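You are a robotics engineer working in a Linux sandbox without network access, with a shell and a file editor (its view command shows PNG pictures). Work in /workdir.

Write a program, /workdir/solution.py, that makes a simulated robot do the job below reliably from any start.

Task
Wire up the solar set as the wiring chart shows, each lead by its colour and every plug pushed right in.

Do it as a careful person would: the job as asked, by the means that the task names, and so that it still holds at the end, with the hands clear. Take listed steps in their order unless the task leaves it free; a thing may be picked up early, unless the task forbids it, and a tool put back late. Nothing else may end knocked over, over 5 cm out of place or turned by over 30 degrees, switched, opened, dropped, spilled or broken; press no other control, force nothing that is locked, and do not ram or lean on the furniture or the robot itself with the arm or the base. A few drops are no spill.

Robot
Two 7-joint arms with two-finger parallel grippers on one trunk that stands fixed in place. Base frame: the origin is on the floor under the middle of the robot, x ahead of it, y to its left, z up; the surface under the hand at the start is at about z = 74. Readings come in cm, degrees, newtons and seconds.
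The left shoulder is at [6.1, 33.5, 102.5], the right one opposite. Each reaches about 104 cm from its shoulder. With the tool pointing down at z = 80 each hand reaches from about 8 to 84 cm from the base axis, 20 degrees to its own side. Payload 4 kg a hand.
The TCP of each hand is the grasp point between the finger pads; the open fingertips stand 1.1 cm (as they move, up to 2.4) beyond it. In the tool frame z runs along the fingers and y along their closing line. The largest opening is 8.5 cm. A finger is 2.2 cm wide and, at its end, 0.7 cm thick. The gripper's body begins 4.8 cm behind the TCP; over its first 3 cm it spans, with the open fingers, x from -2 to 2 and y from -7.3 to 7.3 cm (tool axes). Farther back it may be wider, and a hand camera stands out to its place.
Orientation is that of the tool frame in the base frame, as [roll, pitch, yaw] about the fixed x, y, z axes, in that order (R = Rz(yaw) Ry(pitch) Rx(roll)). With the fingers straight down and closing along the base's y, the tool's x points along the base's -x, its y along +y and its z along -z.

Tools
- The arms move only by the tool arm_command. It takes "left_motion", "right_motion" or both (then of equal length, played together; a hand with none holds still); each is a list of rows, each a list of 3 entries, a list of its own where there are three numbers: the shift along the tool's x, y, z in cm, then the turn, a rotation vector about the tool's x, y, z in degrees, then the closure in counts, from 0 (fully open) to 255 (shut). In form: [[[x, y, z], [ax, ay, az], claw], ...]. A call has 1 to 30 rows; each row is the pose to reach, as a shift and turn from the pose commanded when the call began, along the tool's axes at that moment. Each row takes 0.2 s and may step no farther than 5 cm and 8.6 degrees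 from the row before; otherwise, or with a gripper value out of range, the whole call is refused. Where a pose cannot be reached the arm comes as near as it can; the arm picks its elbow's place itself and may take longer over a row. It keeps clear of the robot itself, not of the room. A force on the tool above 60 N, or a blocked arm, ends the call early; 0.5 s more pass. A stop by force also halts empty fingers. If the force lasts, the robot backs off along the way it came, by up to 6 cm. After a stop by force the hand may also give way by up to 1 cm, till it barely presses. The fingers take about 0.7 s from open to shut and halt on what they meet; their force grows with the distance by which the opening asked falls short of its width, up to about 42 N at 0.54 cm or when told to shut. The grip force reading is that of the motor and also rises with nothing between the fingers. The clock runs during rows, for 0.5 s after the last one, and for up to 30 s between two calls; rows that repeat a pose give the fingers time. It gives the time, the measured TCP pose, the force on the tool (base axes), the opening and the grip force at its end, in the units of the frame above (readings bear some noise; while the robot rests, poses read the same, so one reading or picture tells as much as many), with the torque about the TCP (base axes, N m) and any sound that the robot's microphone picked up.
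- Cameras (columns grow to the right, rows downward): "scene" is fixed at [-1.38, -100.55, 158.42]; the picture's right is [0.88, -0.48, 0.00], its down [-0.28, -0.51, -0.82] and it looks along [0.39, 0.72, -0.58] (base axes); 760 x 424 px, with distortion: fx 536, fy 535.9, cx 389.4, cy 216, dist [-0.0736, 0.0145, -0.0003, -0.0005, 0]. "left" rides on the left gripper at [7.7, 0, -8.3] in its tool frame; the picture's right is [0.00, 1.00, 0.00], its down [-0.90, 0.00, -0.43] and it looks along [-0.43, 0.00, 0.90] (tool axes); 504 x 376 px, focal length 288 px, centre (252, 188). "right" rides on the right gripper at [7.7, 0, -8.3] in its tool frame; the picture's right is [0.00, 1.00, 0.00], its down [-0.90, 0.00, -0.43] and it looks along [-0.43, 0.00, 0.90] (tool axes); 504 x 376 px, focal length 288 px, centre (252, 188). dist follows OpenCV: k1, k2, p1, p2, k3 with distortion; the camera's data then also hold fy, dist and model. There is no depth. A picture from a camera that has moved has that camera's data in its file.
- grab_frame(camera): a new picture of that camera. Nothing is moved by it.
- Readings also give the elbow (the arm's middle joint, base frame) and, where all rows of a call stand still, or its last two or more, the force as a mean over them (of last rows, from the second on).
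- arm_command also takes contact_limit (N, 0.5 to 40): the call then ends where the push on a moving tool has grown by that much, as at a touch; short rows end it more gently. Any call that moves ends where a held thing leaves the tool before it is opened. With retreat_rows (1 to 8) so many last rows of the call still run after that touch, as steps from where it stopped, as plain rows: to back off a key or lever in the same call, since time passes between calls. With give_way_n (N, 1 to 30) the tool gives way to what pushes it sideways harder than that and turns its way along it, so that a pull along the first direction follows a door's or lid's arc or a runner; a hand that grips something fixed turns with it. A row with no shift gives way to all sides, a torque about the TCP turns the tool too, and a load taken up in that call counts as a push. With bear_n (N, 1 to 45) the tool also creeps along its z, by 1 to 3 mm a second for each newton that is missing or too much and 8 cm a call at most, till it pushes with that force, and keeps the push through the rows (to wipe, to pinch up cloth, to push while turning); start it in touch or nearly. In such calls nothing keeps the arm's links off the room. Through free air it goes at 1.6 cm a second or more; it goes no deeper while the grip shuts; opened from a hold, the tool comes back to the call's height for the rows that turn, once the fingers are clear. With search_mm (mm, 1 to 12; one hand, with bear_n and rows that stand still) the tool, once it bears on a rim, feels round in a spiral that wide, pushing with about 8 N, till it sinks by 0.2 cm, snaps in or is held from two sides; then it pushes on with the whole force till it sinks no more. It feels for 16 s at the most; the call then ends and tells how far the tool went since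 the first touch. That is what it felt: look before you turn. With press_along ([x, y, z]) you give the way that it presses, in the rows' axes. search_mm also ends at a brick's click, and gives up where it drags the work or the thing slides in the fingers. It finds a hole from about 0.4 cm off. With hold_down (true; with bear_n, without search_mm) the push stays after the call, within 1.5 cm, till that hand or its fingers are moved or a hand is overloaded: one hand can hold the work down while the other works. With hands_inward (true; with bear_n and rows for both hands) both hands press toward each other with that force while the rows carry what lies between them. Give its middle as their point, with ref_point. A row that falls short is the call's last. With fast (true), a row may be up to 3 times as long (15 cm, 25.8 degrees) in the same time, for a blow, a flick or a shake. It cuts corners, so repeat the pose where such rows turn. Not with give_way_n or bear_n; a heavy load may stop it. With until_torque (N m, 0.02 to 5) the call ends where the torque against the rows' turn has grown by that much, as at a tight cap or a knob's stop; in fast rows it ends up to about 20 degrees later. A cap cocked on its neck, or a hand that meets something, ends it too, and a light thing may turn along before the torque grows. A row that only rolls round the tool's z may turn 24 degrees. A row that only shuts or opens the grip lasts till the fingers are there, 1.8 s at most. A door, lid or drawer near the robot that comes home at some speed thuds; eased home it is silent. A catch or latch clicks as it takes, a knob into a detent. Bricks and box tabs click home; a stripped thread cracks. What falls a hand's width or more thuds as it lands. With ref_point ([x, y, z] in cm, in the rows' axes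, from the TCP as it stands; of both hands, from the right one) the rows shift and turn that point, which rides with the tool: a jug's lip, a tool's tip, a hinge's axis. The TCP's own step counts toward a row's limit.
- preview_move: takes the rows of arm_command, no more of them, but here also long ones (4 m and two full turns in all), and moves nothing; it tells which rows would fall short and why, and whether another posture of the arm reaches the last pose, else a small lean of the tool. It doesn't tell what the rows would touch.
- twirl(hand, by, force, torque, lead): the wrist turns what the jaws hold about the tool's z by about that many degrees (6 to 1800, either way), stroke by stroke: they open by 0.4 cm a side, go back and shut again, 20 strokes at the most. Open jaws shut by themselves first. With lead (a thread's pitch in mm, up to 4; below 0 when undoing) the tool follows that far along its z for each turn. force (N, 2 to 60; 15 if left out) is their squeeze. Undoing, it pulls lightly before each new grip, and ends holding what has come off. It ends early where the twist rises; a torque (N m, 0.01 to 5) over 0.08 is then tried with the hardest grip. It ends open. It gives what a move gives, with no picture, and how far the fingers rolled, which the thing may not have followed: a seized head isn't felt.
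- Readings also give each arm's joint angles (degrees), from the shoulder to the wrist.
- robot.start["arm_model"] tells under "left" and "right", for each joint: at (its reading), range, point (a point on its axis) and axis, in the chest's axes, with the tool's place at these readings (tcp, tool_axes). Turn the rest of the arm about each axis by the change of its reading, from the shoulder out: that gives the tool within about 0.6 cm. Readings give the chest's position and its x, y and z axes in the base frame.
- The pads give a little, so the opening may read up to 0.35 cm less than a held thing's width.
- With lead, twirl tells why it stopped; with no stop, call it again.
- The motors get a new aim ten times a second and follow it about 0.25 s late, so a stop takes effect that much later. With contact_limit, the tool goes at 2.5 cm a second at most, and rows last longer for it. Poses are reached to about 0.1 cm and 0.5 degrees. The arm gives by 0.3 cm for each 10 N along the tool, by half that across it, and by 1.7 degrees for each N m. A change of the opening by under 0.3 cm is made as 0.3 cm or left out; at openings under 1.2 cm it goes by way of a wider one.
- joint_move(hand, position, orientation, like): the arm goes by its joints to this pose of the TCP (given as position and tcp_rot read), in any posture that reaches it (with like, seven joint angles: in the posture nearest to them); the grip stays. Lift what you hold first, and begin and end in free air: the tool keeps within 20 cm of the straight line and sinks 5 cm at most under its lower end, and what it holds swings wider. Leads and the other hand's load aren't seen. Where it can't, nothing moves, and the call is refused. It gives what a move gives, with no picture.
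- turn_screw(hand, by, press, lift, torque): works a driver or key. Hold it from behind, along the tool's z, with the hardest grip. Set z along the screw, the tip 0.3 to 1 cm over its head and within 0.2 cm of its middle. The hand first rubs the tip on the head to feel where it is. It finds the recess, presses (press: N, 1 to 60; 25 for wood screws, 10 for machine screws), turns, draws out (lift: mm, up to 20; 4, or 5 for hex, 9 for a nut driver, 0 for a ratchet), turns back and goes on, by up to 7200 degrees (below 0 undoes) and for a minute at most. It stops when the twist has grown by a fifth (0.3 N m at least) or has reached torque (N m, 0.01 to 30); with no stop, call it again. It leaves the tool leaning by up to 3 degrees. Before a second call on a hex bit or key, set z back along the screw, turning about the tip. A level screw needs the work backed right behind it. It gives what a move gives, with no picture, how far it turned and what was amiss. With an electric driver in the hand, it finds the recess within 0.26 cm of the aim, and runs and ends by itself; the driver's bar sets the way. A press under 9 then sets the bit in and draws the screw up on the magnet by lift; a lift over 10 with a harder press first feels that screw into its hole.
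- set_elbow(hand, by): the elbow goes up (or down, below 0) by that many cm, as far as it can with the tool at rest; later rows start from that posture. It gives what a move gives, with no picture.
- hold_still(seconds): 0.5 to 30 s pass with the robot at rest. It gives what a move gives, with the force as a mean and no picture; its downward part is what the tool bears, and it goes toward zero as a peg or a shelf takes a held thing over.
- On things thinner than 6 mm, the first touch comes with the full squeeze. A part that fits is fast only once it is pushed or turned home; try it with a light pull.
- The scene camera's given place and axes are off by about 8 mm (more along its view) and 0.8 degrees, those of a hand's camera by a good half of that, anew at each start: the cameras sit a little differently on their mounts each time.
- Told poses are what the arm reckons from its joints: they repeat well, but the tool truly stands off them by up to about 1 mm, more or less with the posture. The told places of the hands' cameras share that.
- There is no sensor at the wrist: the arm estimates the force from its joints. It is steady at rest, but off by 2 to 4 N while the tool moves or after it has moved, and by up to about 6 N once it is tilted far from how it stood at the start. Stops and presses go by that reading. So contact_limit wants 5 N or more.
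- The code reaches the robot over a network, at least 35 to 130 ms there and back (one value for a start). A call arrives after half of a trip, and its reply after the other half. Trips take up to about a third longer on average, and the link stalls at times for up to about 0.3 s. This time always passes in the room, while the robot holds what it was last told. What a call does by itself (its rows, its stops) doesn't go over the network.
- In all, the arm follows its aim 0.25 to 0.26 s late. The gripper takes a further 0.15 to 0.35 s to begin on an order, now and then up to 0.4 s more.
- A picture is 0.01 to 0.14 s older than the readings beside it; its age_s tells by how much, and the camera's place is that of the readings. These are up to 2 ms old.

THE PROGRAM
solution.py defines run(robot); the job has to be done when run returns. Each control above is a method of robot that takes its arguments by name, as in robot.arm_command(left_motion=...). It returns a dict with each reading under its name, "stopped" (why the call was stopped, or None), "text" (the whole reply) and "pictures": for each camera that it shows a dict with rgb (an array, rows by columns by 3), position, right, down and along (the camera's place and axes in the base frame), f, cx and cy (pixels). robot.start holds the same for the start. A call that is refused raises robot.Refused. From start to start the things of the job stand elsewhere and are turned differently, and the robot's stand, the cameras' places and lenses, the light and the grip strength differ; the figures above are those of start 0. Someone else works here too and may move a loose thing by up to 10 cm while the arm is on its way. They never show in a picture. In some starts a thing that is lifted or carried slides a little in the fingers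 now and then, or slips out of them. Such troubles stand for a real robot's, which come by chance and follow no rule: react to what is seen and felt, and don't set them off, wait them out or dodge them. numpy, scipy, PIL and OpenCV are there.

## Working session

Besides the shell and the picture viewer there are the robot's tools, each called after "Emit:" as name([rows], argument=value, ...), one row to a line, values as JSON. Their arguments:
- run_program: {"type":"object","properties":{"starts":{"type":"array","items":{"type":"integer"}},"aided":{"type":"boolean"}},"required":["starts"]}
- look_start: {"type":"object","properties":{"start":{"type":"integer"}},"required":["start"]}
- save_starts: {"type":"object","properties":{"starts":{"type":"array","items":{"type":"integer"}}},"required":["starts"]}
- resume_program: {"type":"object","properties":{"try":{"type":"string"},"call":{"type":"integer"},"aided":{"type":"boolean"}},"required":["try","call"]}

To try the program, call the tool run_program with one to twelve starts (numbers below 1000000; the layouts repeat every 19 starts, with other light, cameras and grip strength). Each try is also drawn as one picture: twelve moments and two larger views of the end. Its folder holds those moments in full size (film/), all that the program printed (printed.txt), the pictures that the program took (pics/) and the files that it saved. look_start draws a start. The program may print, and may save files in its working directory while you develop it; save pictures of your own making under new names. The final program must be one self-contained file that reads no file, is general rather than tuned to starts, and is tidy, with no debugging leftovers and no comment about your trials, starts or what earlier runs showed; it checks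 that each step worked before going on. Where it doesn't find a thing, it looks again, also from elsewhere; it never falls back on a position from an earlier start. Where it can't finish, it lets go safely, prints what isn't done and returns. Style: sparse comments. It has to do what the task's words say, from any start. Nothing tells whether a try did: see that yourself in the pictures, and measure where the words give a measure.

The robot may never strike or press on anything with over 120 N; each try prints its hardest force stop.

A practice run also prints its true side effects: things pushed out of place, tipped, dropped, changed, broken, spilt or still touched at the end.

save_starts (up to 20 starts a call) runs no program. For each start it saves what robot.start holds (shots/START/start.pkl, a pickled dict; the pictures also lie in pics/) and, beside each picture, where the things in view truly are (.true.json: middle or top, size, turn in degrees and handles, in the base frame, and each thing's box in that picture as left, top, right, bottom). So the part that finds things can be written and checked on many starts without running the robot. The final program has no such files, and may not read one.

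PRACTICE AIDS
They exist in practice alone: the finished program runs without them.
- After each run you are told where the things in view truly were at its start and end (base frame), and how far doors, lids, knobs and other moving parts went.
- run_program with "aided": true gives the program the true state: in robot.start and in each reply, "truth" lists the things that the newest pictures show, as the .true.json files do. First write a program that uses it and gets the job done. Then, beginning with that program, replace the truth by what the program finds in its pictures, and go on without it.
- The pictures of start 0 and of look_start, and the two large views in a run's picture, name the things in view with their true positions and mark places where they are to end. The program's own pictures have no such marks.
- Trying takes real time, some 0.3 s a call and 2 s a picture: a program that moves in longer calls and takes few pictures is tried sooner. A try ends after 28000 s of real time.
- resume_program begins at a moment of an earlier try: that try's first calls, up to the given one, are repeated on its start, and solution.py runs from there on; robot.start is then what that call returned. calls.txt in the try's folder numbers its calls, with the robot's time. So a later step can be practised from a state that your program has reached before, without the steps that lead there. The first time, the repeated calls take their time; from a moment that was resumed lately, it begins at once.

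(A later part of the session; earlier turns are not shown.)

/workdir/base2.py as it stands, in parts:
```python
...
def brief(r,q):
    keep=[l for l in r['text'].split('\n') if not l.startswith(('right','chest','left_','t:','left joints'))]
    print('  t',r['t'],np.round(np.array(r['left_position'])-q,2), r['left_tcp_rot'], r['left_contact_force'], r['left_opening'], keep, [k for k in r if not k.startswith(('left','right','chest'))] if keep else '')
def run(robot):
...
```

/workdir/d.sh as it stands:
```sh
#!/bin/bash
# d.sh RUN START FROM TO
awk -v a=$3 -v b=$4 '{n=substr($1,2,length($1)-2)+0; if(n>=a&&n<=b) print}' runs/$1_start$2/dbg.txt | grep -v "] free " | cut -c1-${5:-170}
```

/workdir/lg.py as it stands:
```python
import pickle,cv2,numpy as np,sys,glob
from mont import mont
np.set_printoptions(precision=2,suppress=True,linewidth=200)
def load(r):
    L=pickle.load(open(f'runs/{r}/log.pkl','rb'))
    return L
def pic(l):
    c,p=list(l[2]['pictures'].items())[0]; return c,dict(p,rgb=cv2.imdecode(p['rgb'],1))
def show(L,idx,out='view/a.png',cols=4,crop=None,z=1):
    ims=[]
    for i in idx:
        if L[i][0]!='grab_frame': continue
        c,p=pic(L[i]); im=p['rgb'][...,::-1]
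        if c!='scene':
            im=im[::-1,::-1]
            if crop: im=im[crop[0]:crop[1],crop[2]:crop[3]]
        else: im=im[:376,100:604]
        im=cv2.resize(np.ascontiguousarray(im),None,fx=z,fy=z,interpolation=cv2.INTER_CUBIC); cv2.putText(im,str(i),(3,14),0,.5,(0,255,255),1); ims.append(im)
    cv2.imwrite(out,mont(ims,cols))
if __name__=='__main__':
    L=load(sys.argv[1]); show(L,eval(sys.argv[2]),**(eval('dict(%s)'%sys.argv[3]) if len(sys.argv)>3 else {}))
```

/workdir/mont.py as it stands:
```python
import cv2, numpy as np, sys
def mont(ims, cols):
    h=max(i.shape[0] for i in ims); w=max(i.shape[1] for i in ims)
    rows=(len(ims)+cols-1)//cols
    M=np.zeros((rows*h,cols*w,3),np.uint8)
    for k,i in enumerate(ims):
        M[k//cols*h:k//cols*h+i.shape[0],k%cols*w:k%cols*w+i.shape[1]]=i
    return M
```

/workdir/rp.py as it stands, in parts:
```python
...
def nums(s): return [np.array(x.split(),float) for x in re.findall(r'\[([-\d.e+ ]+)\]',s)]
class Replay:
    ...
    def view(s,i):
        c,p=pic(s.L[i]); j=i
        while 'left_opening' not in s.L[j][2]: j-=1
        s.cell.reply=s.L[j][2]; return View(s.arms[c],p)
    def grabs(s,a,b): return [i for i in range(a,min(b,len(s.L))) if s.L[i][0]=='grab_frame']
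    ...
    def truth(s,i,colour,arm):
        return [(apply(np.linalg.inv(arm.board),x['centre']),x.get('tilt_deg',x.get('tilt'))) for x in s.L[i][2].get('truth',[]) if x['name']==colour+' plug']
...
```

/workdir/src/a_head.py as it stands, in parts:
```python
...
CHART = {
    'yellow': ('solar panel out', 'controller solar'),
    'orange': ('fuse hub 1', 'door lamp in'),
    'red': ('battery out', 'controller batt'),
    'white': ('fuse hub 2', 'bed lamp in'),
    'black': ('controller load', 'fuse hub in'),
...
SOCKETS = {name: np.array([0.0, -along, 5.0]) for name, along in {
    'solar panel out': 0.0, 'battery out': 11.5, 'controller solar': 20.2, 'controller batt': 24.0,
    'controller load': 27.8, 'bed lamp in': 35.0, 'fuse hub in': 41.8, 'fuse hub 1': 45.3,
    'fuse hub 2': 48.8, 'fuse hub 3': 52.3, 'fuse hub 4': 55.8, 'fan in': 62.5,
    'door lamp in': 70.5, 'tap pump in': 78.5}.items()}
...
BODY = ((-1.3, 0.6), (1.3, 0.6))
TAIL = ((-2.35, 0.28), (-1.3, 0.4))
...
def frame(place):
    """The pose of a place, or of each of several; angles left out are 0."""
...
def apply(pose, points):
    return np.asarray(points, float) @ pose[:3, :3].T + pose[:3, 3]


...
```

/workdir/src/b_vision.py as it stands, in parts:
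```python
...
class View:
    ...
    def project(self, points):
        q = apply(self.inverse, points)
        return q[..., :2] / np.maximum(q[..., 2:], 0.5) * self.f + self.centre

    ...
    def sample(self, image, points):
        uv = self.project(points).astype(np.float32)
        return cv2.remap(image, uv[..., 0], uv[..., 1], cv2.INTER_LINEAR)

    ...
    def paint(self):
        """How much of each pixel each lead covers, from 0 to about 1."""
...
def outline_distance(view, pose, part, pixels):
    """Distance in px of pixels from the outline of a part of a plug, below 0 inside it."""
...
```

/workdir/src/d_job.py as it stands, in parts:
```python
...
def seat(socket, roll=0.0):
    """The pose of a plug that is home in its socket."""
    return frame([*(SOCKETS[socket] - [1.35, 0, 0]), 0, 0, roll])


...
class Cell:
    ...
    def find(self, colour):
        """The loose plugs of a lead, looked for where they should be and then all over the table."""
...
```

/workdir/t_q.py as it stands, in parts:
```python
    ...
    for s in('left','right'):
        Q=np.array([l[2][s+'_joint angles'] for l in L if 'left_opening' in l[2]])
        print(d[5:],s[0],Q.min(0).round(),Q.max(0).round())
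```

View /workdir/view/a.png

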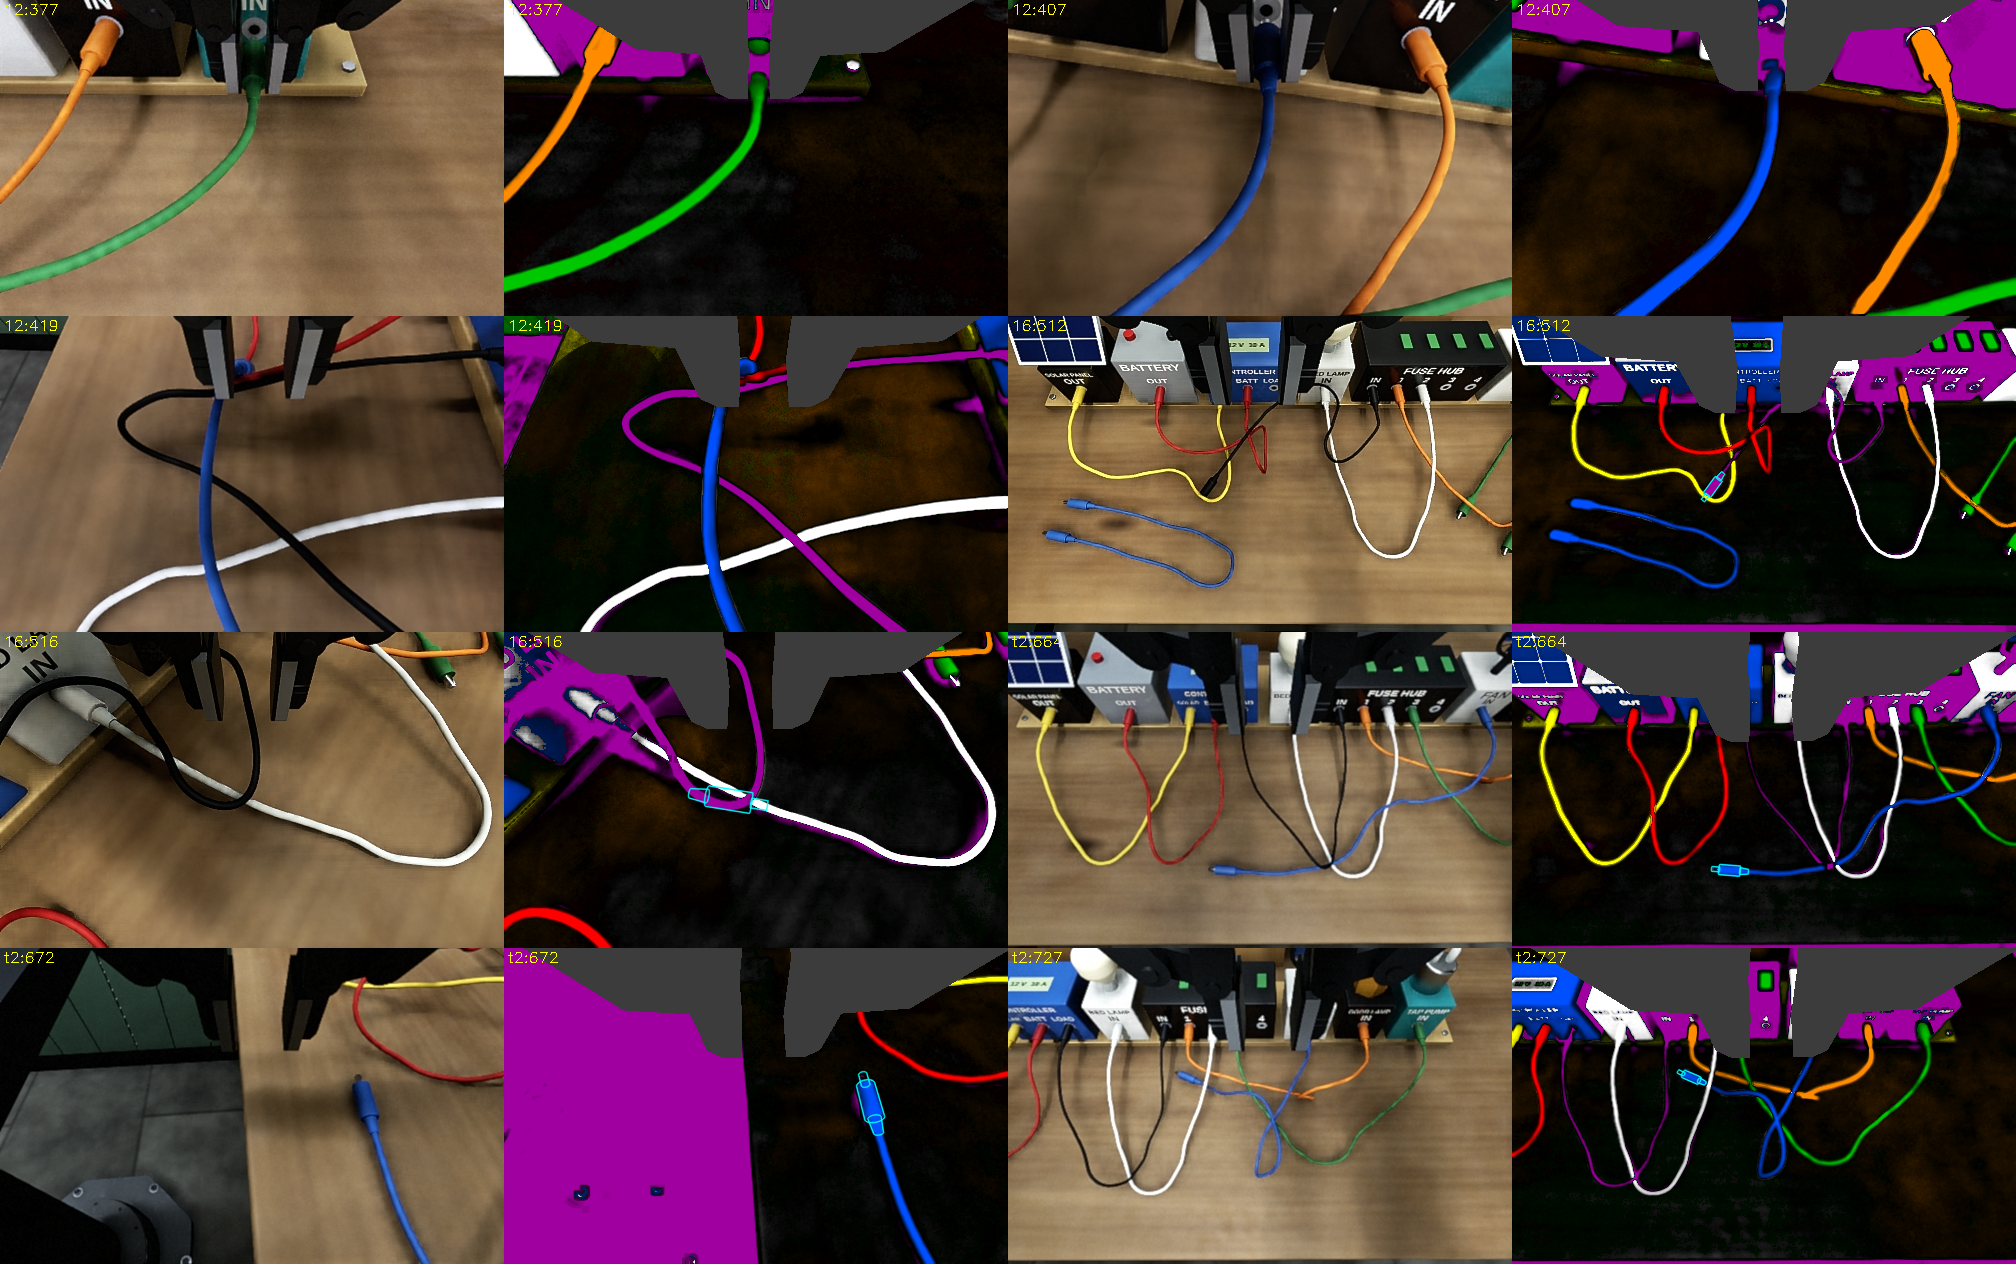

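```bash
cd /workdir && export OMP_NUM_THREADS=1 OPENBLAS_NUM_THREADS=1 && cat > t_land.py <<'E'
from rp import *
import glob
rows=[]
for d in sorted(glob.glob(f'runs/{sys.argv[1]}_*')):
    r=d.split('/')[1]; R=Replay(r); D=R.dbg
    for n,(i,k,t) in enumerate(D):
        if k!='plan' or t.endswith('None'): continue
        nxt=D[n+1:]; e=[m for m,x in enumerate(nxt) if x[1]=='find']
        if not e: continue
        seg=nxt[:e[0]]; tops=[x for x in seg if x[1]=='top']
        if not tops or not any(x[1]=='push' and 'True' in x[2] for x in seg): continue
        f=nxt[e[0]]; col=f[2].split()[0]; arm=R.arms[t.split()[1]]; spot=nums(t)[1]; sock=SOCKETS[t.split('] ')[-1]]
        top=nums(tops[-1][2])[0]; sg=np.sign(spot[1]-sock[1])
        H=[c for c,_ in R.truth(tops[-1][0],col,arm) if c[2]<20]
        g=R.grabs(0,f[0]+1)[-1]; P=[(c,tl) for c,tl in R.truth(g,col,arm) if np.linalg.norm(c-sock)>4]
        if not P: print(r[4:],col,'unseen'); continue
        c,tl=P[0]; fl=nums(f[2])
        rows.append([spot[0],sg*(spot[1]-sock[1]),top[0]-4.5,sg*(top[1]-sock[1]),*( [H[0][0],sg*(H[0][1]-sock[1])] if H else [np.nan]*2),c[0],sg*(c[1]-sock[1]),c[2],sg*fl[0][2] if fl else np.nan])
rows=np.array(rows); np.set_printoptions(precision=1,suppress=True,linewidth=150)
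print('spot x,side | top x,side | hang x,side | land x,side,z,yaw')
for s in np.unique(rows[:,1].round()):
    q=rows[rows[:,1].round()==s]; print(s,len(q),'mean',np.nanmean(q,0),'sd',np.nanstd(q[:,4:],0))
for s in np.unique(rows[:,0].round()):
    q=rows[rows[:,0].round()==s]; print(s,len(q),'mean',np.nanmean(q,0),'sd',np.nanstd(q[:,4:],0))
print('hang-top sd',np.nanmean(rows[:,4:6]-rows[:,2:4],0),np.nanstd(rows[:,4:6]-rows[:,2:4],0))
print('land-spot',np.percentile(rows[:,6]-rows[:,0],[5,25,50,75,95]),np.percentile(rows[:,7]-rows[:,1],[5,25,50,75,95]),'z>0.75:',(rows[:,8]>.75).sum(),len(rows))
E
python t_land.py 013 2>&1 | grep -v Warn
cat > t_depth.py <<'E'
from rp import *
import glob
for d in sorted(glob.glob(f'runs/{sys.argv[1]}_*')):
    r=d.split('/')[1]; R=Replay(r); arm=[a for a in R.cell.arms if np.any(a.camera_error)][0]; H={s:[] for s in SOCKETS}
    for i,(n,kw,rep) in enumerate(R.L):
        for x in rep.get('truth',[]):
            if x['name'].endswith('plug') and n=='grab_frame':
                c=apply(np.linalg.inv(arm.board),x['centre'])
                for s,p in SOCKETS.items():
                    if abs(c[1]-p[1])<.6 and abs(c[2]-5)<.6 and c[0]>-2.6: H[s].append((i,c[0],x['tilt']))
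    m=np.median([h[-1][1] for h in H.values() if h])
    print(r[4:],round(m,2),[(s,[(i,round(float(v-m),2),t) for j,(i,v,t) in enumerate(h) if j==0 or abs(v-h[j-1][1])>.05][-4:]) for s,h in H.items() if h and h[-1][1]<m-.12])
E
python t_depth.py 013
```

```text
start0 orange unseen
start0 green unseen
start12 orange unseen
start12 green unseen
start13 orange unseen
start13 green unseen
start14 orange unseen
start14 green unseen
start15 orange unseen
start15 green unseen
start16 orange unseen
start16 green unseen
start17 green unseen
start18 orange unseen
start18 green unseen
start2 orange unseen
start2 green unseen
start3 orange unseen
start3 green unseen
start6 orange unseen
start6 green unseen
start8 orange unseen
start8 green unseen
spot x,side | top x,side | hang x,side | land x,side,z,yaw
16.0 17 mean [-16.6  16.  -14.1  20.  -13.6  19.1 -14.1  16.4   0.7  81.2] sd [ 2.6  8.5  2.8  7.6  0.3 24.9]
20.0 9 mean [-14.7  20.  -12.2  24.  -13.5  25.3 -14.5  23.1   0.7  79.7] sd [ 2.4  3.7  2.5  5.   0.4 15.6]
24.0 12 mean [-16.2  24.  -13.7  28.  -14.5  26.9 -14.4  23.6   0.6  80.3] sd [2.5 1.8 2.6 1.5 0.1 9.5]
28.0 14 mean [-14.9  28.  -12.4  32.  -13.1  30.1 -13.6  27.    0.6  76. ] sd [ 2.8  2.1  2.5  2.3  0.2 12.3]
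32.0 9 mean [-18.2  32.  -15.7  36.  -15.   36.6 -15.4  31.3   0.7  83.6] sd [ 2.6  3.3  3.4  3.8  0.2 50.7]
-20.0 11 mean [-20.   23.3 -17.5  27.3 -16.2  26.1 -16.9  22.2   0.7  91.8] sd [ 2.9 13.   3.3 11.4  0.2 18.2]
-18.0 9 mean [-18.   24.4 -15.5  28.4 -16.   27.2 -16.   24.7   0.6  86.1] sd [ 0.5  7.4  1.2  8.1  0.1 16.8]
-16.0 20 mean [-16.   23.8 -13.5  27.8 -13.5  27.9 -14.2  24.5   0.7  75.6] sd [ 2.   5.2  2.2  3.6  0.2 35.6]
-14.0 13 mean [-14.   21.8 -11.5  25.8 -12.8  25.8 -13.3  22.8   0.7  74.1] sd [ 1.   4.7  1.1  5.4  0.3 18.1]
-12.0 8 mean [-12.   23.   -9.5  27.   -9.8  24.8 -10.7  22.3   0.7  77.3] sd [ 1.3  7.3  1.5  6.2  0.2 10.7]
hang-top sd [-0.2 -0.6] [2.  5.3]
land-spot [-1.4  0.7  1.7  2.9  4.1] [-6.8 -1.4  0.5  1.8  6.9] z>0.75: 8 61
start0 -1.35 []
start12 -1.29 [('fan in', [(415, -0.18, 90)])]
start13 -1.38 [('fuse hub 4', [(651, -0.12, 90)])]
start14 -1.33 [('fan in', [(632, -0.12, 90)])]
start15 -1.35 []
start16 -1.28 [('fuse hub in', [(512, -0.14, 94), (828, -0.24, 91)])]
start17 -1.27 []
start18 -1.33 []
start2 -1.29 [('controller solar', [(107, -0.19, 88)]), ('fuse hub 2', [(416, -0.21, 90)]), ('fan in', [(664, -0.02, 89), (727, -0.12, 90)])]
start3 -1.28 []
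start6 -1.26 []
start8 -1.24 [('fuse hub 3', [(595, -0.2, 90)])]
```

```bash
cd /workdir && ./d.sh 013 2 90 107 | grep -E "push|grip"; ./d.sh 013 2 400 416 | grep -E "push"; ./d.sh 013 12 405 415 | grep push; ./d.sh 013 16 498 512 | grep push; ./d.sh 013 8 570 595 | grep push; echo; grep -h "push.*True" runs/013_*/dbg.txt | sed 's/\[ */[/g' | awk '{gsub(/\[/,"",$4); gsub(/\[/,"",$10); print $3, $4, $10}' | python3 -c "
import sys,numpy as np
a=np.array([l.split() for l in sys.stdin],float)
for f in np.unique(a[:,0]):
    q=a[a[:,0]==f]; print(f,len(q),np.percentile(q[:,1],[0,10,50,90,100]),np.percentile(q[:,2],[0,10,50,90,100]))
"
```

```text
[90] gripped 1.19 33.6 [-0.42 0.03 -0.27 -0.12 12.16 -0.22] [ 0.4 -1.3 -0.6]
[99] push 7 [-0.56 0.03 0.1 -0.26 -0.04 0.25] [-9. 0.12 0.11] False 1.19
[100] push 13 [-0.41 0.03 0.03 0.08 0.16 -0.04] [-13. -0.68 -0.98] False 1.19
[101] push 19 [ 0.01 0.05 0.02 -0.08 0.06 0.15] [-17.31 -1.37 -4.28] True 1.19
[408] push 7 [-0.66 -0.01 0.1 -0.13 0.25 0.01] [-6.7 -0.22 -0.01] False 1.15
[409] push 13 [-0.44 0.02 -0. 0.01 0.05 0.21] [-8.7 0.97 -3.41] False 1.15
[410] push 19 [-0.02 0.02 0.03 0.15 -0.24 -0.09] [-15.3 -0.74 -2.81] True 1.15
[408] push 7 [-0.45 0.01 0.03 0.17 0.33 0.24] [-4.9 1.6 -1.2] False 1.2
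[409] push 13 [-0.02 0. 0.04 0.13 0.34 0.04] [-9.6 -0.5 -1.4] True 1.2
[501] push 7 [-0.72 -0.02 0.1 0.18 0. -0.36] [-9.4 -1.8 1.69] False 1.16
[502] push 13 [-0.35 0.01 0.15 0.09 0.4 0.13] [-10.7 -0.79 0.39] False 1.16
[503] push 19 [ 0.01 0.03 0.27 -0.11 0.1 0.13] [-21.1 -1.09 2.09] False 1.13
[504] push 25 [0.76 0.06 0.8 0.19 0.8 0.13] [-22.7 -2.39 6.69] True 0.0
[578] push 7 [-0.63 0. 0.09 -0.1 0.13 0.15] [-8.9 -0.91 0.3 ] False 1.21
[579] push 13 [-0.41 0.01 0.02 0.28 -0.07 0.05] [-12.3 0.09 -1.8 ] False 1.15
[580] push 19 [0.03 0.03 0.01 0.08 0.03 0.05] [-17.1 0.58 -3.1 ] True 1.15
Traceback (most recent call last):
  File "<string>", line 3, in <module>
    a=np.array([l.split() for l in sys.stdin],float)
ValueError: could not convert string to float: ']'
```

```bash
cd /workdir && export OMP_NUM_THREADS=1 OPENBLAS_NUM_THREADS=1 && cat t_calls.py | head -20; ./d.sh 013 0 560 590; python t_calls.py 013_start0 572 584 | cut -c1-200;  ./d.sh 013 16 44 62; python t_calls.py 013_start16 55 64| cut -c1-200; ./d.sh 013 3 222 246; python t_calls.py 013_start3 241 246| cut -c1-200; ./d.sh 013 6 455 476; python t_calls.py 013_start6 471 476| cut -c1-200
```

```text
from rp import *
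R=Replay(sys.argv[1]); np.set_printoptions(precision=1,suppress=True,linewidth=200)
for i in range(int(sys.argv[2]),int(sys.argv[3])+1):
    n,kw,r=R.L[i]
    if n in('grab_frame','preview_move'): print(i,n[:4]); continue
    if 'refused' in r: print(i,n,r); continue
    side='left' if 'left_motion' in kw or kw.get('hand')=='left' else 'right'; a=R.arms[side]; R.cell.reply=r; a.resume()
    print(i,side[0],len(kw.get(side+'_motion',[])),a.actual[:5],'F',a.force(),'op',a.opening,(r['stopped'] or '')[:60].replace('stopped in ',''),*([a.joints.round().astype(int)] if len(sys.argv)>4 else []))
[563] find blue -6.3 [-11.6 -3.8 84. 0.88] [-15.9 -4.2 81.6 0.7]
[568] plan 106.68 right [ -12. -4. -276. 0.] [-12. -71.8] [ -8. -56. 0. 0.] fuse hub 4
[572] hover [-11.68 -3.99 0.62 84.77 0.97 0.01] 0.8 0.31
[575] gripped 1.19 42.0 [-0.35 -0.04 -0.32 -0.22 11.75 -0.03] [-1.99 -1. 5.2 ]
[577] carried False 1.19 [ 5.1 17.7 -3.19] 1046.2
[577] TROUBLE the plug could not be carried
[583] STOPPED stopped in row 7 (right hand): the held thing left the tool; the commanded pose is now the measured one
[586] find blue -27.27 [-15.9 -10.9 85.4 0.89] [ -17.5 -22.2 -179.6 0.75]
[590] plan 93.08 right [ -16. -11. -275. 0.] [-12. -34.5] [ -8. -62. 0. 0.] fan in
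572 grab
573 r 6 [ -11.7   -4.4    3.1 -274.9   12.6] F [-1.2 -0.2  0.4] op 2.05 
574 r 6 [ -11.6   -4.4    0.3 -274.9   12.7] F [-0.2 -1.   4.6] op 2.08 
575 r 1 [ -11.7   -4.3    0.3 -275.4   12.7] F [-2.  -1.   5.2] op 1.19 
576 r 8 [ -11.6   -4.2    9.2 -276.    12. ] F [-0.   0.5 -1.8] op 1.19 
577 r 19 [ -11.8  -27.2   10.2 -188.8   11.6] F [ 5.1 17.7 -3.2] op 1.19 
578 r 8 [ -12.8  -27.3    1.3 -188.9   11.7] F [ 4.8 15.2  6. ] op 1.19 
579 r 2 [ -12.8  -27.3    1.3 -188.9   11.7] F [ 4.7 15.2  6. ] op 1.19 
580 r 1 [ -12.7  -26.7    1.7 -188.5   11.3] F [ 1.1  2.9 -0.3] op 2.21 
581 r 5 [ -13.9  -27.6    6.5 -188.    10.9] F [ 6.5 14.  -1.7] op 2.24 
582 prev
583 r 15 [ -14.7  -28.3   13.5 -151.     9.9] F [ 0.1 -0.4 -1. ] op 2.08 row 7 (right hand): the held thing left the tool;
584 prev
[46] plan 31.05 left [-10. 4. 7. 0.] [-16. -28.] [-8. 0. 0. 0.] solar panel out
[52] hover [-9.04 4.07 0.6 7.03 -0. 0. ] 0.75 0.02
[55] gripped 1.19 30.2 [-0.41 0. -0.3 0.14 12.1 0.1 ] [-0.11 1.5 0.6 ]
[60] top [ -9.07 -32.06 49.88 -0.04 44.99 0.02] [-1. 1.09 -1. ]
[61] carried False 1.19 [ 0.8 1.5 -0.9] 105.6
[61] TROUBLE the plug could not be carried
55 l 1 [-9.4  4.   0.3  7.2 12.1] F [-0.1  1.5  0.6] op 1.19 
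56 l 8 [-11.    4.1   9.5   7.2  12.1] F [ 0.7  0.3 -0. ] op 1.19 
57 l 16 [-11.6   4.1  42.   -0.2  44.8] F [-1.7 -0.5 -1.3] op 1.19 
58 l 16 [-11.5   4.1  49.   -0.3  44.8] F [-0.7  0.9 -1.8] op 1.19 
59 l 19 [ -9.1 -32.   49.9  -0.2  44.8] F [-1.   1.1 -1. ] op 1.19 
60 grab
61 l 25 [-8.1 -7.4 22.3  0.7 19.9] F [ 0.8  1.5 -0.9] op 1.19 
62 l 11 [-9.  -7.5  7.4  1.6 12.2] F [-0.   2.6  0.9] op 1.19 
63 l 2 [-9.  -7.5  7.5  1.6 12.2] F [-0.1  2.9  0.8] op 1.19 
64 l 1 [-9.  -7.5  7.5  1.6 12.2] F [-0.1  2.7  0.9] op 2.03 
[226] find orange -83.97 [-11.1 -89. -42. 0.86] [-21.5 -73.3 123.1 0.83] [-15.4 -86.6 167.1 0.69]
[231] plan 49.77 right [-11. -89. -42. 0.] [-20. -61.3] [ -8. -45. 0. 0.] fuse hub 1
[235] hover [-11.05 -89.2 0.6 -42.81 -0. 0. ] 0.81 0.0
[238] gripped 1.2 28.2 [-0.37 -0.03 -0.28 -0.18 12.14 0.3 ] [ 1.63 -0.21 1.1 ]
[243] top [-13. -65.3 50. -0. 45. 0. ] [ 1.13 -0.57 -1.1 ]
[244] carried True 1.2 [-0.35 -0.78 -0.6 ] 453.7
[245] TROUBLE the plug did not go home
241 r 16 [-11.6 -64.8  48.9  -0.   45.1] F [ 1.  -0.1 -2.8] op 1.2 
242 r 9 [-13.1 -65.3  50.   -0.   45.1] F [ 1.1 -0.6 -1.1] op 1.2 
243 grab
244 r 24 [ -8.1 -45.3   9.5   0.3  12.2] F [-0.4 -0.8 -0.6] op 1.2 
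245 r 9 [ -6.5 -45.1   8.7  -0.2  12.4] F [ 0.4 -0.7 -0.5] op 1.2 
246 r 9 [ -7.  -39.2   0.4  -0.3  12.1] F [ 0.2 -1.3  0. ] op 1.2 
[455] find green -63.9 [-18.6 -57.3 111.3 0.83] [-12.4 -59. 128.3 0.6]
[459] plan 38.13 right [ -18. -58. -249. 0.] [-18. -76.3] [ -8. -52. 0. 0.] fuse hub 3
[463] hover [-18.72 -57.15 0.6 111.15 -0. 0. ] 0.82 0.0
[466] gripped 1.2 42.5 [-0.38 -0.01 -0.31 0.1 11.86 0.1 ] [ 0.8 -1.1 0.9]
[473] top [-11. -80.31 50.02 -0.01 45.02 -0.02] [-0.7 1.2 -0.3]
[474] carried True 1.2 [-0.5 0.6 1.1] 790.3
[475] TROUBLE the plug did not go home
471 r 16 [-11.5 -57.8  49.   -0.1  45. ] F [-0.3  0.2 -2. ] op 1.2 
472 r 15 [-11.  -80.5  49.9  -0.1  45. ] F [-0.7  1.2 -0.3] op 1.2 
473 grab
474 r 25 [ -8.  -52.3   9.5  -0.2  12.3] F [-0.5  0.6  1.1] op 1.2 
475 r 9 [ -4.8 -52.4   6.1  -0.1  12. ] F [ 0.1 -1.1  0.2] op 1.2 
476 r 9 [ -5.3 -52.2   8.   -0.1  12.2] F [-0.7  0.3 -1. ] op 1.2 
```

```bash
cd /workdir && export OMP_NUM_THREADS=1 OPENBLAS_NUM_THREADS=1 && python - <<'E'
from lg import *
for r,ii in (('16',(59,61,62,63)),('3',(244,245,246)),('6',(474,475,476,477))):
    L=load('013_start'+r)
    for i in ii:
        n,kw,rep=L[i]; s='left' if 'left_motion' in kw else 'right'
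        t=rep['text']; print(r,i,rep['t'],rep[s+'_joint angles'],{k:v for k,v in kw.items() if 'motion' not in k},t[:t.find('left_position')][:260].replace('\n',' | '))
E
```

```text
16 59 101.5 [-103.7, -10.0, -143.8, 75.0, 25.1, 63.6, 133.6] {} t: 101.5 | 
16 61 105.6 [-171.7, -13.2, -174.7, 107.2, 1.5, 40.0, 175.3] {} t: 105.6 | 
16 62 112.3 [-172.0, -29.9, -174.7, 112.6, -1.5, 25.6, 176.4] {'contact_limit': 14.0} t: 112.3 | 
16 63 113.2 [-172.0, -29.9, -174.7, 112.6, -1.5, 25.6, 176.4] {} t: 113.2 | 
3 244 453.7 [-174.1, -30.4, -146.1, 111.8, -22.4, 32.6, 175.8] {} t: 453.7 | 
3 245 455.0 [-175.0, -32.7, -146.3, 109.6, -23.0, 32.7, 175.8] {} t: 455.0 | 
3 246 461.4 [-173.4, -44.0, -152.7, 107.4, -29.8, 24.4, 173.4] {'contact_limit': 14.0} t: 461.4 | 
6 474 790.3 [175.2, -65.9, 106.5, 76.0, 73.8, 76.2, 112.2] {} t: 790.3 | 
6 475 791.9 [175.3, -78.1, 93.9, 70.0, 88.3, 85.1, 114.5] {} t: 791.9 | 
6 476 793.3 [175.4, -77.8, 90.7, 70.3, 89.2, 88.1, 114.0] {'contact_limit': 14.0} t: 793.3 | 
6 477 794.2 [175.4, -77.8, 90.7, 70.3, 89.2, 88.2, 114.0] {} t: 794.2 | 
```

```bash
cd /workdir && export OMP_NUM_THREADS=1 OPENBLAS_NUM_THREADS=1 && for a in "16 42 62" "3 224 246" "6 453 476"; do set -- $a; echo; python t_calls.py 013_start$1 $2 $3 j | grep -vE "grab|prev" | sed 's/F \[[^]]*\]//; s/  */ /g' | cut -c1-200; done; python - <<'E'
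from lg import *
L=load('013_start16'); print(L[0][2]['arm_model']['left']['range']); print(L[0][2]['arm_model']['left']['axis']);print(L[0][2]['arm_model']['left']['point'])
E
```

```text
42 l 14 [-17.4 -3.9 28. 0.3 0.1] op 2.12 [-47 24 -69 93 23 79 154]
45 l 11 [-9.5 4.2 6.2 7.1 12.1] op 2.12 [-39 40 -45 112 53 35 134]
48 l 5 [-9.6 4.1 6.3 7.2 12.1] op 2.12 [-39 40 -45 112 53 35 134]
51 l 6 [-10.3 11.1 7.3 7.2 12.1] op 2.12 [-51 41 -48 110 50 38 147]
53 l 6 [-9.5 4. 3.3 7.1 12. ] op 2.12 [-36 42 -40 114 58 31 130]
54 l 6 [-9.5 4. 0.3 7.2 12. ] op 2.12 [-33 45 -35 115 63 27 125]
55 l 1 [-9.4 4. 0.3 7.2 12.1] op 1.19 [-33 45 -35 115 63 27 125]
56 l 8 [-11. 4.1 9.5 7.2 12.1] op 1.19 [-43 36 -50 113 48 39 138]
57 l 16 [-11.6 4.1 42. -0.2 44.8] op 1.19 [-110 30 -127 108 42 49 153]
58 l 16 [-11.5 4.1 49. -0.3 44.8] op 1.19 [-108 29 -130 96 39 61 157]
59 l 19 [ -9.1 -32. 49.9 -0.2 44.8] op 1.19 [-104 -10 -144 75 25 64 134]
61 l 25 [-8.1 -7.4 22.3 0.7 19.9] op 1.19 [-172 -13 -175 107 2 40 175]
62 l 11 [-9. -7.5 7.4 1.6 12.2] op 1.19 [-172 -30 -175 113 -2 26 176]

224 r 14 [ -15.9 -84. 19.5 -273.8 0.1] op 2.08 [-66 16 11 106 -4 59 -60]
225 r 14 [ -17.3 -83.9 28. -359.8 0.2] op 2.08 [ -54 9 26 98 -4 74 -144]
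228 r 15 [ -15.3 -85.7 21.7 -248.6 4.4] op 2.08 [-72 18 9 97 -6 69 -31]
229 r 15 [ -13. -87.4 14.9 -129.3 8.6] op 2.08 [-81 27 -15 100 18 58 63]
230 r 15 [-11.5 -88.7 6.3 -42. 11.7] op 2.08 [-96 33 -30 116 42 29 130]
234 r 6 [ -6.5 -83.9 7.3 -43.5 12. ] op 2.08 [-87 34 -30 112 42 34 120]
236 r 6 [-11.4 -89. 3.3 -43. 12. ] op 2.08 [-93 36 -25 118 48 23 123]
237 r 6 [-11.3 -88.9 0.3 -43. 12. ] op 2.08 [-89 39 -18 119 52 18 118]
238 r 1 [-11.3 -89. 0.3 -43. 12.1] op 1.2 [-89 39 -18 119 52 18 118]
239 r 8 [-11.4 -88.8 9.5 -41.9 12.2] op 1.2 [-101 30 -36 115 38 34 133]
240 r 22 [-11.6 -64.8 42. 0.1 45.2] op 1.2 [-152 34 -146 116 52 62 129]
241 r 16 [-11.6 -64.8 48.9 -0. 45.1] op 1.2 [-150 32 -149 103 48 72 135]
242 r 9 [-13.1 -65.3 50. -0. 45.1] op 1.2 [-152 34 -152 102 47 75 136]
244 r 24 [ -8.1 -45.3 9.5 0.3 12.2] op 1.2 [-174 -30 -146 112 -22 33 176]
245 r 9 [ -6.5 -45.1 8.7 -0.2 12.4] op 1.2 [-175 -33 -146 110 -23 33 176]
246 r 9 [ -7. -39.2 0.4 -0.3 12.1] op 1.2 [-173 -44 -153 107 -30 24 173]

454 r 13 [-17.3 -63.9 27.9 0.1 -0.1] op 2.13 [ 20 28 6 70 -3 82 165]
457 r 19 [ -17.9 -60.4 17.8 -140.1 6.7] op 2.13 [ 42 41 38 74 -21 79 34]
458 r 18 [ -18.5 -57.8 6.3 -248.8 11.9] op 2.13 [ 46 52 53 90 -55 70 -46]
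462 r 6 [ -25.2 -60. 7.2 -248.9 11.9] op 2.13 [ 51 45 55 105 -54 64 -40]
464 r 6 [ -18.6 -57.5 3.2 -248.8 11.9] op 2.13 [ 45 54 51 91 -57 67 -44]
465 r 6 [ -18.6 -57.5 0.3 -248.8 11.9] op 2.13 [ 44 57 49 92 -60 64 -42]
466 r 1 [ -18.6 -57.5 0.3 -248.7 11.9] op 1.2 [ 44 57 49 92 -60 64 -42]
467 r 8 [ -18.5 -57.7 9.4 -248.9 11.9] op 1.2 [ 46 49 54 88 -52 73 -48]
468 r 16 [ -15.6 -57.7 10.6 -140. 11.9] op 1.2 [ 40 53 36 64 -23 82 32]
469 r 16 [-12.4 -57.8 11.8 -15.6 11.9] op 1.2 [ 30 38 7 86 5 48 137]
470 r 15 [-11.5 -57.8 42. -0. 45.1] op 1.2 [ 40 8 7 90 31 47 132]
471 r 16 [-11.5 -57.8 49. -0.1 45. ] op 1.2 [ 39 8 5 78 27 58 139]
472 r 15 [-11. -80.5 49.9 -0.1 45. ] op 1.2 [ 78 -6 74 86 9 51 175]
474 r 25 [ -8. -52.3 9.5 -0.2 12.3] op 1.2 [175 -66 106 76 74 76 112]
475 r 9 [ -4.8 -52.4 6.1 -0.1 12. ] op 1.2 [175 -78 94 70 88 85 114]
476 r 9 [ -5.3 -52.2 8. -0.1 12.2] op 1.2 [175 -78 91 70 89 88 114]
[[-175.0, 175.0], [-126.0, 126.0], [-175.0, 175.0], [2.0, 145.0], [-175.0, 175.0], [-117.0, 117.0], [-175.0, 175.0]]
[[0.0, 0.0, -1.0], [-0.2744, 0.9616, 0.0], [0.4448, 0.1269, 0.8866], [0.4646, 0.8136, -0.3496], [0.8278, -0.5392, -0.1548], [0.5462, 0.8377, 0.0028], [0.0011, 0.0027, -1.0]]
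[[6.0, 33.0, -12.84], [5.85, 33.52, 0.0], [15.04, 36.8, 18.65], [24.1, 38.95, 37.53], [41.05, 27.19, 34.52], [49.81, 21.47, 32.88], [49.82, 21.5, 16.14]]
```

```bash
cd /workdir && export OMP_NUM_THREADS=1 OPENBLAS_NUM_THREADS=1 && cat > t_gap.py <<'E'
from rp import *
import glob
COL={s:c for c,ss in CHART.items() for s in ss}
def gap(v,s,col):
    x=np.arange(-4.6,-1.2,.05); y=np.arange(-1,1.01,.05)
    G=SOCKETS[s]+np.stack(np.meshgrid(x,y,[0],indexing='ij'),-1)[:,:,0]
    v.paint()
    if (v.sample(v.free,G)<.99).any(): return None
    px=v.project(G).reshape(-1,2); P=np.minimum(v.sample(v.paint()[col],G).ravel(),1)
    ds=np.arange(-.7,.41,.025); sc=[]
    for d in ds:
        pose=frame([d,0,0])@seat(s)
        D=np.minimum(*(outline_distance(v,pose,p,px) for p in (BODY,TAIL,((-4,.24),(-2.35,.24)))))
        sc.append(np.corrcoef(.5-.5*np.tanh(D/1.2),P)[0,1])
    k=np.nanargmax(sc) if np.isfinite(sc).any() else 0
    return ds[k],sc[k]
out={c:[] for c in CHART}
for d in sorted(glob.glob(f'runs/013_*'))[:8]:
    r=d.split('/')[1]; R=Replay(r); ins=[i for i,k,t in R.dbg if k=='inspect'][0]
    fs=[i for i,k,t in R.dbg if k=='find' and i<ins][-8:]
    for kind,gs in (('top',[R.grabs(0,i+1)[-1] for i in fs]),('front',R.grabs(0,ins+1)[-7:])):
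      for g in gs:
        v=R.view(g)
        for s,c in COL.items():
            T=[p for p,t in R.truth(g,c,v.arm) if np.linalg.norm(p-SOCKETS[s]+[1.3,0,0])<.5]
            if not T or abs(v.pose[1,3]-SOCKETS[s][1])>16: continue
            m=gap(v,s,c)
            if m: out[c].append((kind=='top',m[0]-(T[0][0]+1.35),m[1]))
for c,a in out.items():
    a=np.array(a).reshape(-1,3)
    for k in (1,0):
        q=a[(a[:,0]==k)&(a[:,2]>.85)]
        if len(q): print(c,'top' if k else 'front',len(q),'of',(a[:,0]==k).sum(),np.percentile(q[:,1],[5,25,50,75,95]).round(2))
E
python t_gap.py 2>&1 | grep -v -i -E "warn|c /="
```

```text
yellow top 9 of 10 [-0.79 -0.71 -0.58 -0.23 -0.06]
yellow front 13 of 32 [-0.76 -0.65 -0.62 -0.17 -0.  ]
orange front 2 of 3 [-0.05  0.01  0.09  0.16  0.23]
red top 9 of 10 [-0.81 -0.77 -0.76 -0.73 -0.66]
red front 25 of 45 [-0.67 -0.29 -0.12 -0.01  0.14]
white top 16 of 24 [-0.8  -0.79 -0.74 -0.64 -0.57]
white front 14 of 39 [-0.75 -0.63 -0.37 -0.09  0.05]
blue front 24 of 39 [-0.36 -0.14 -0.03  0.05  0.12]
```

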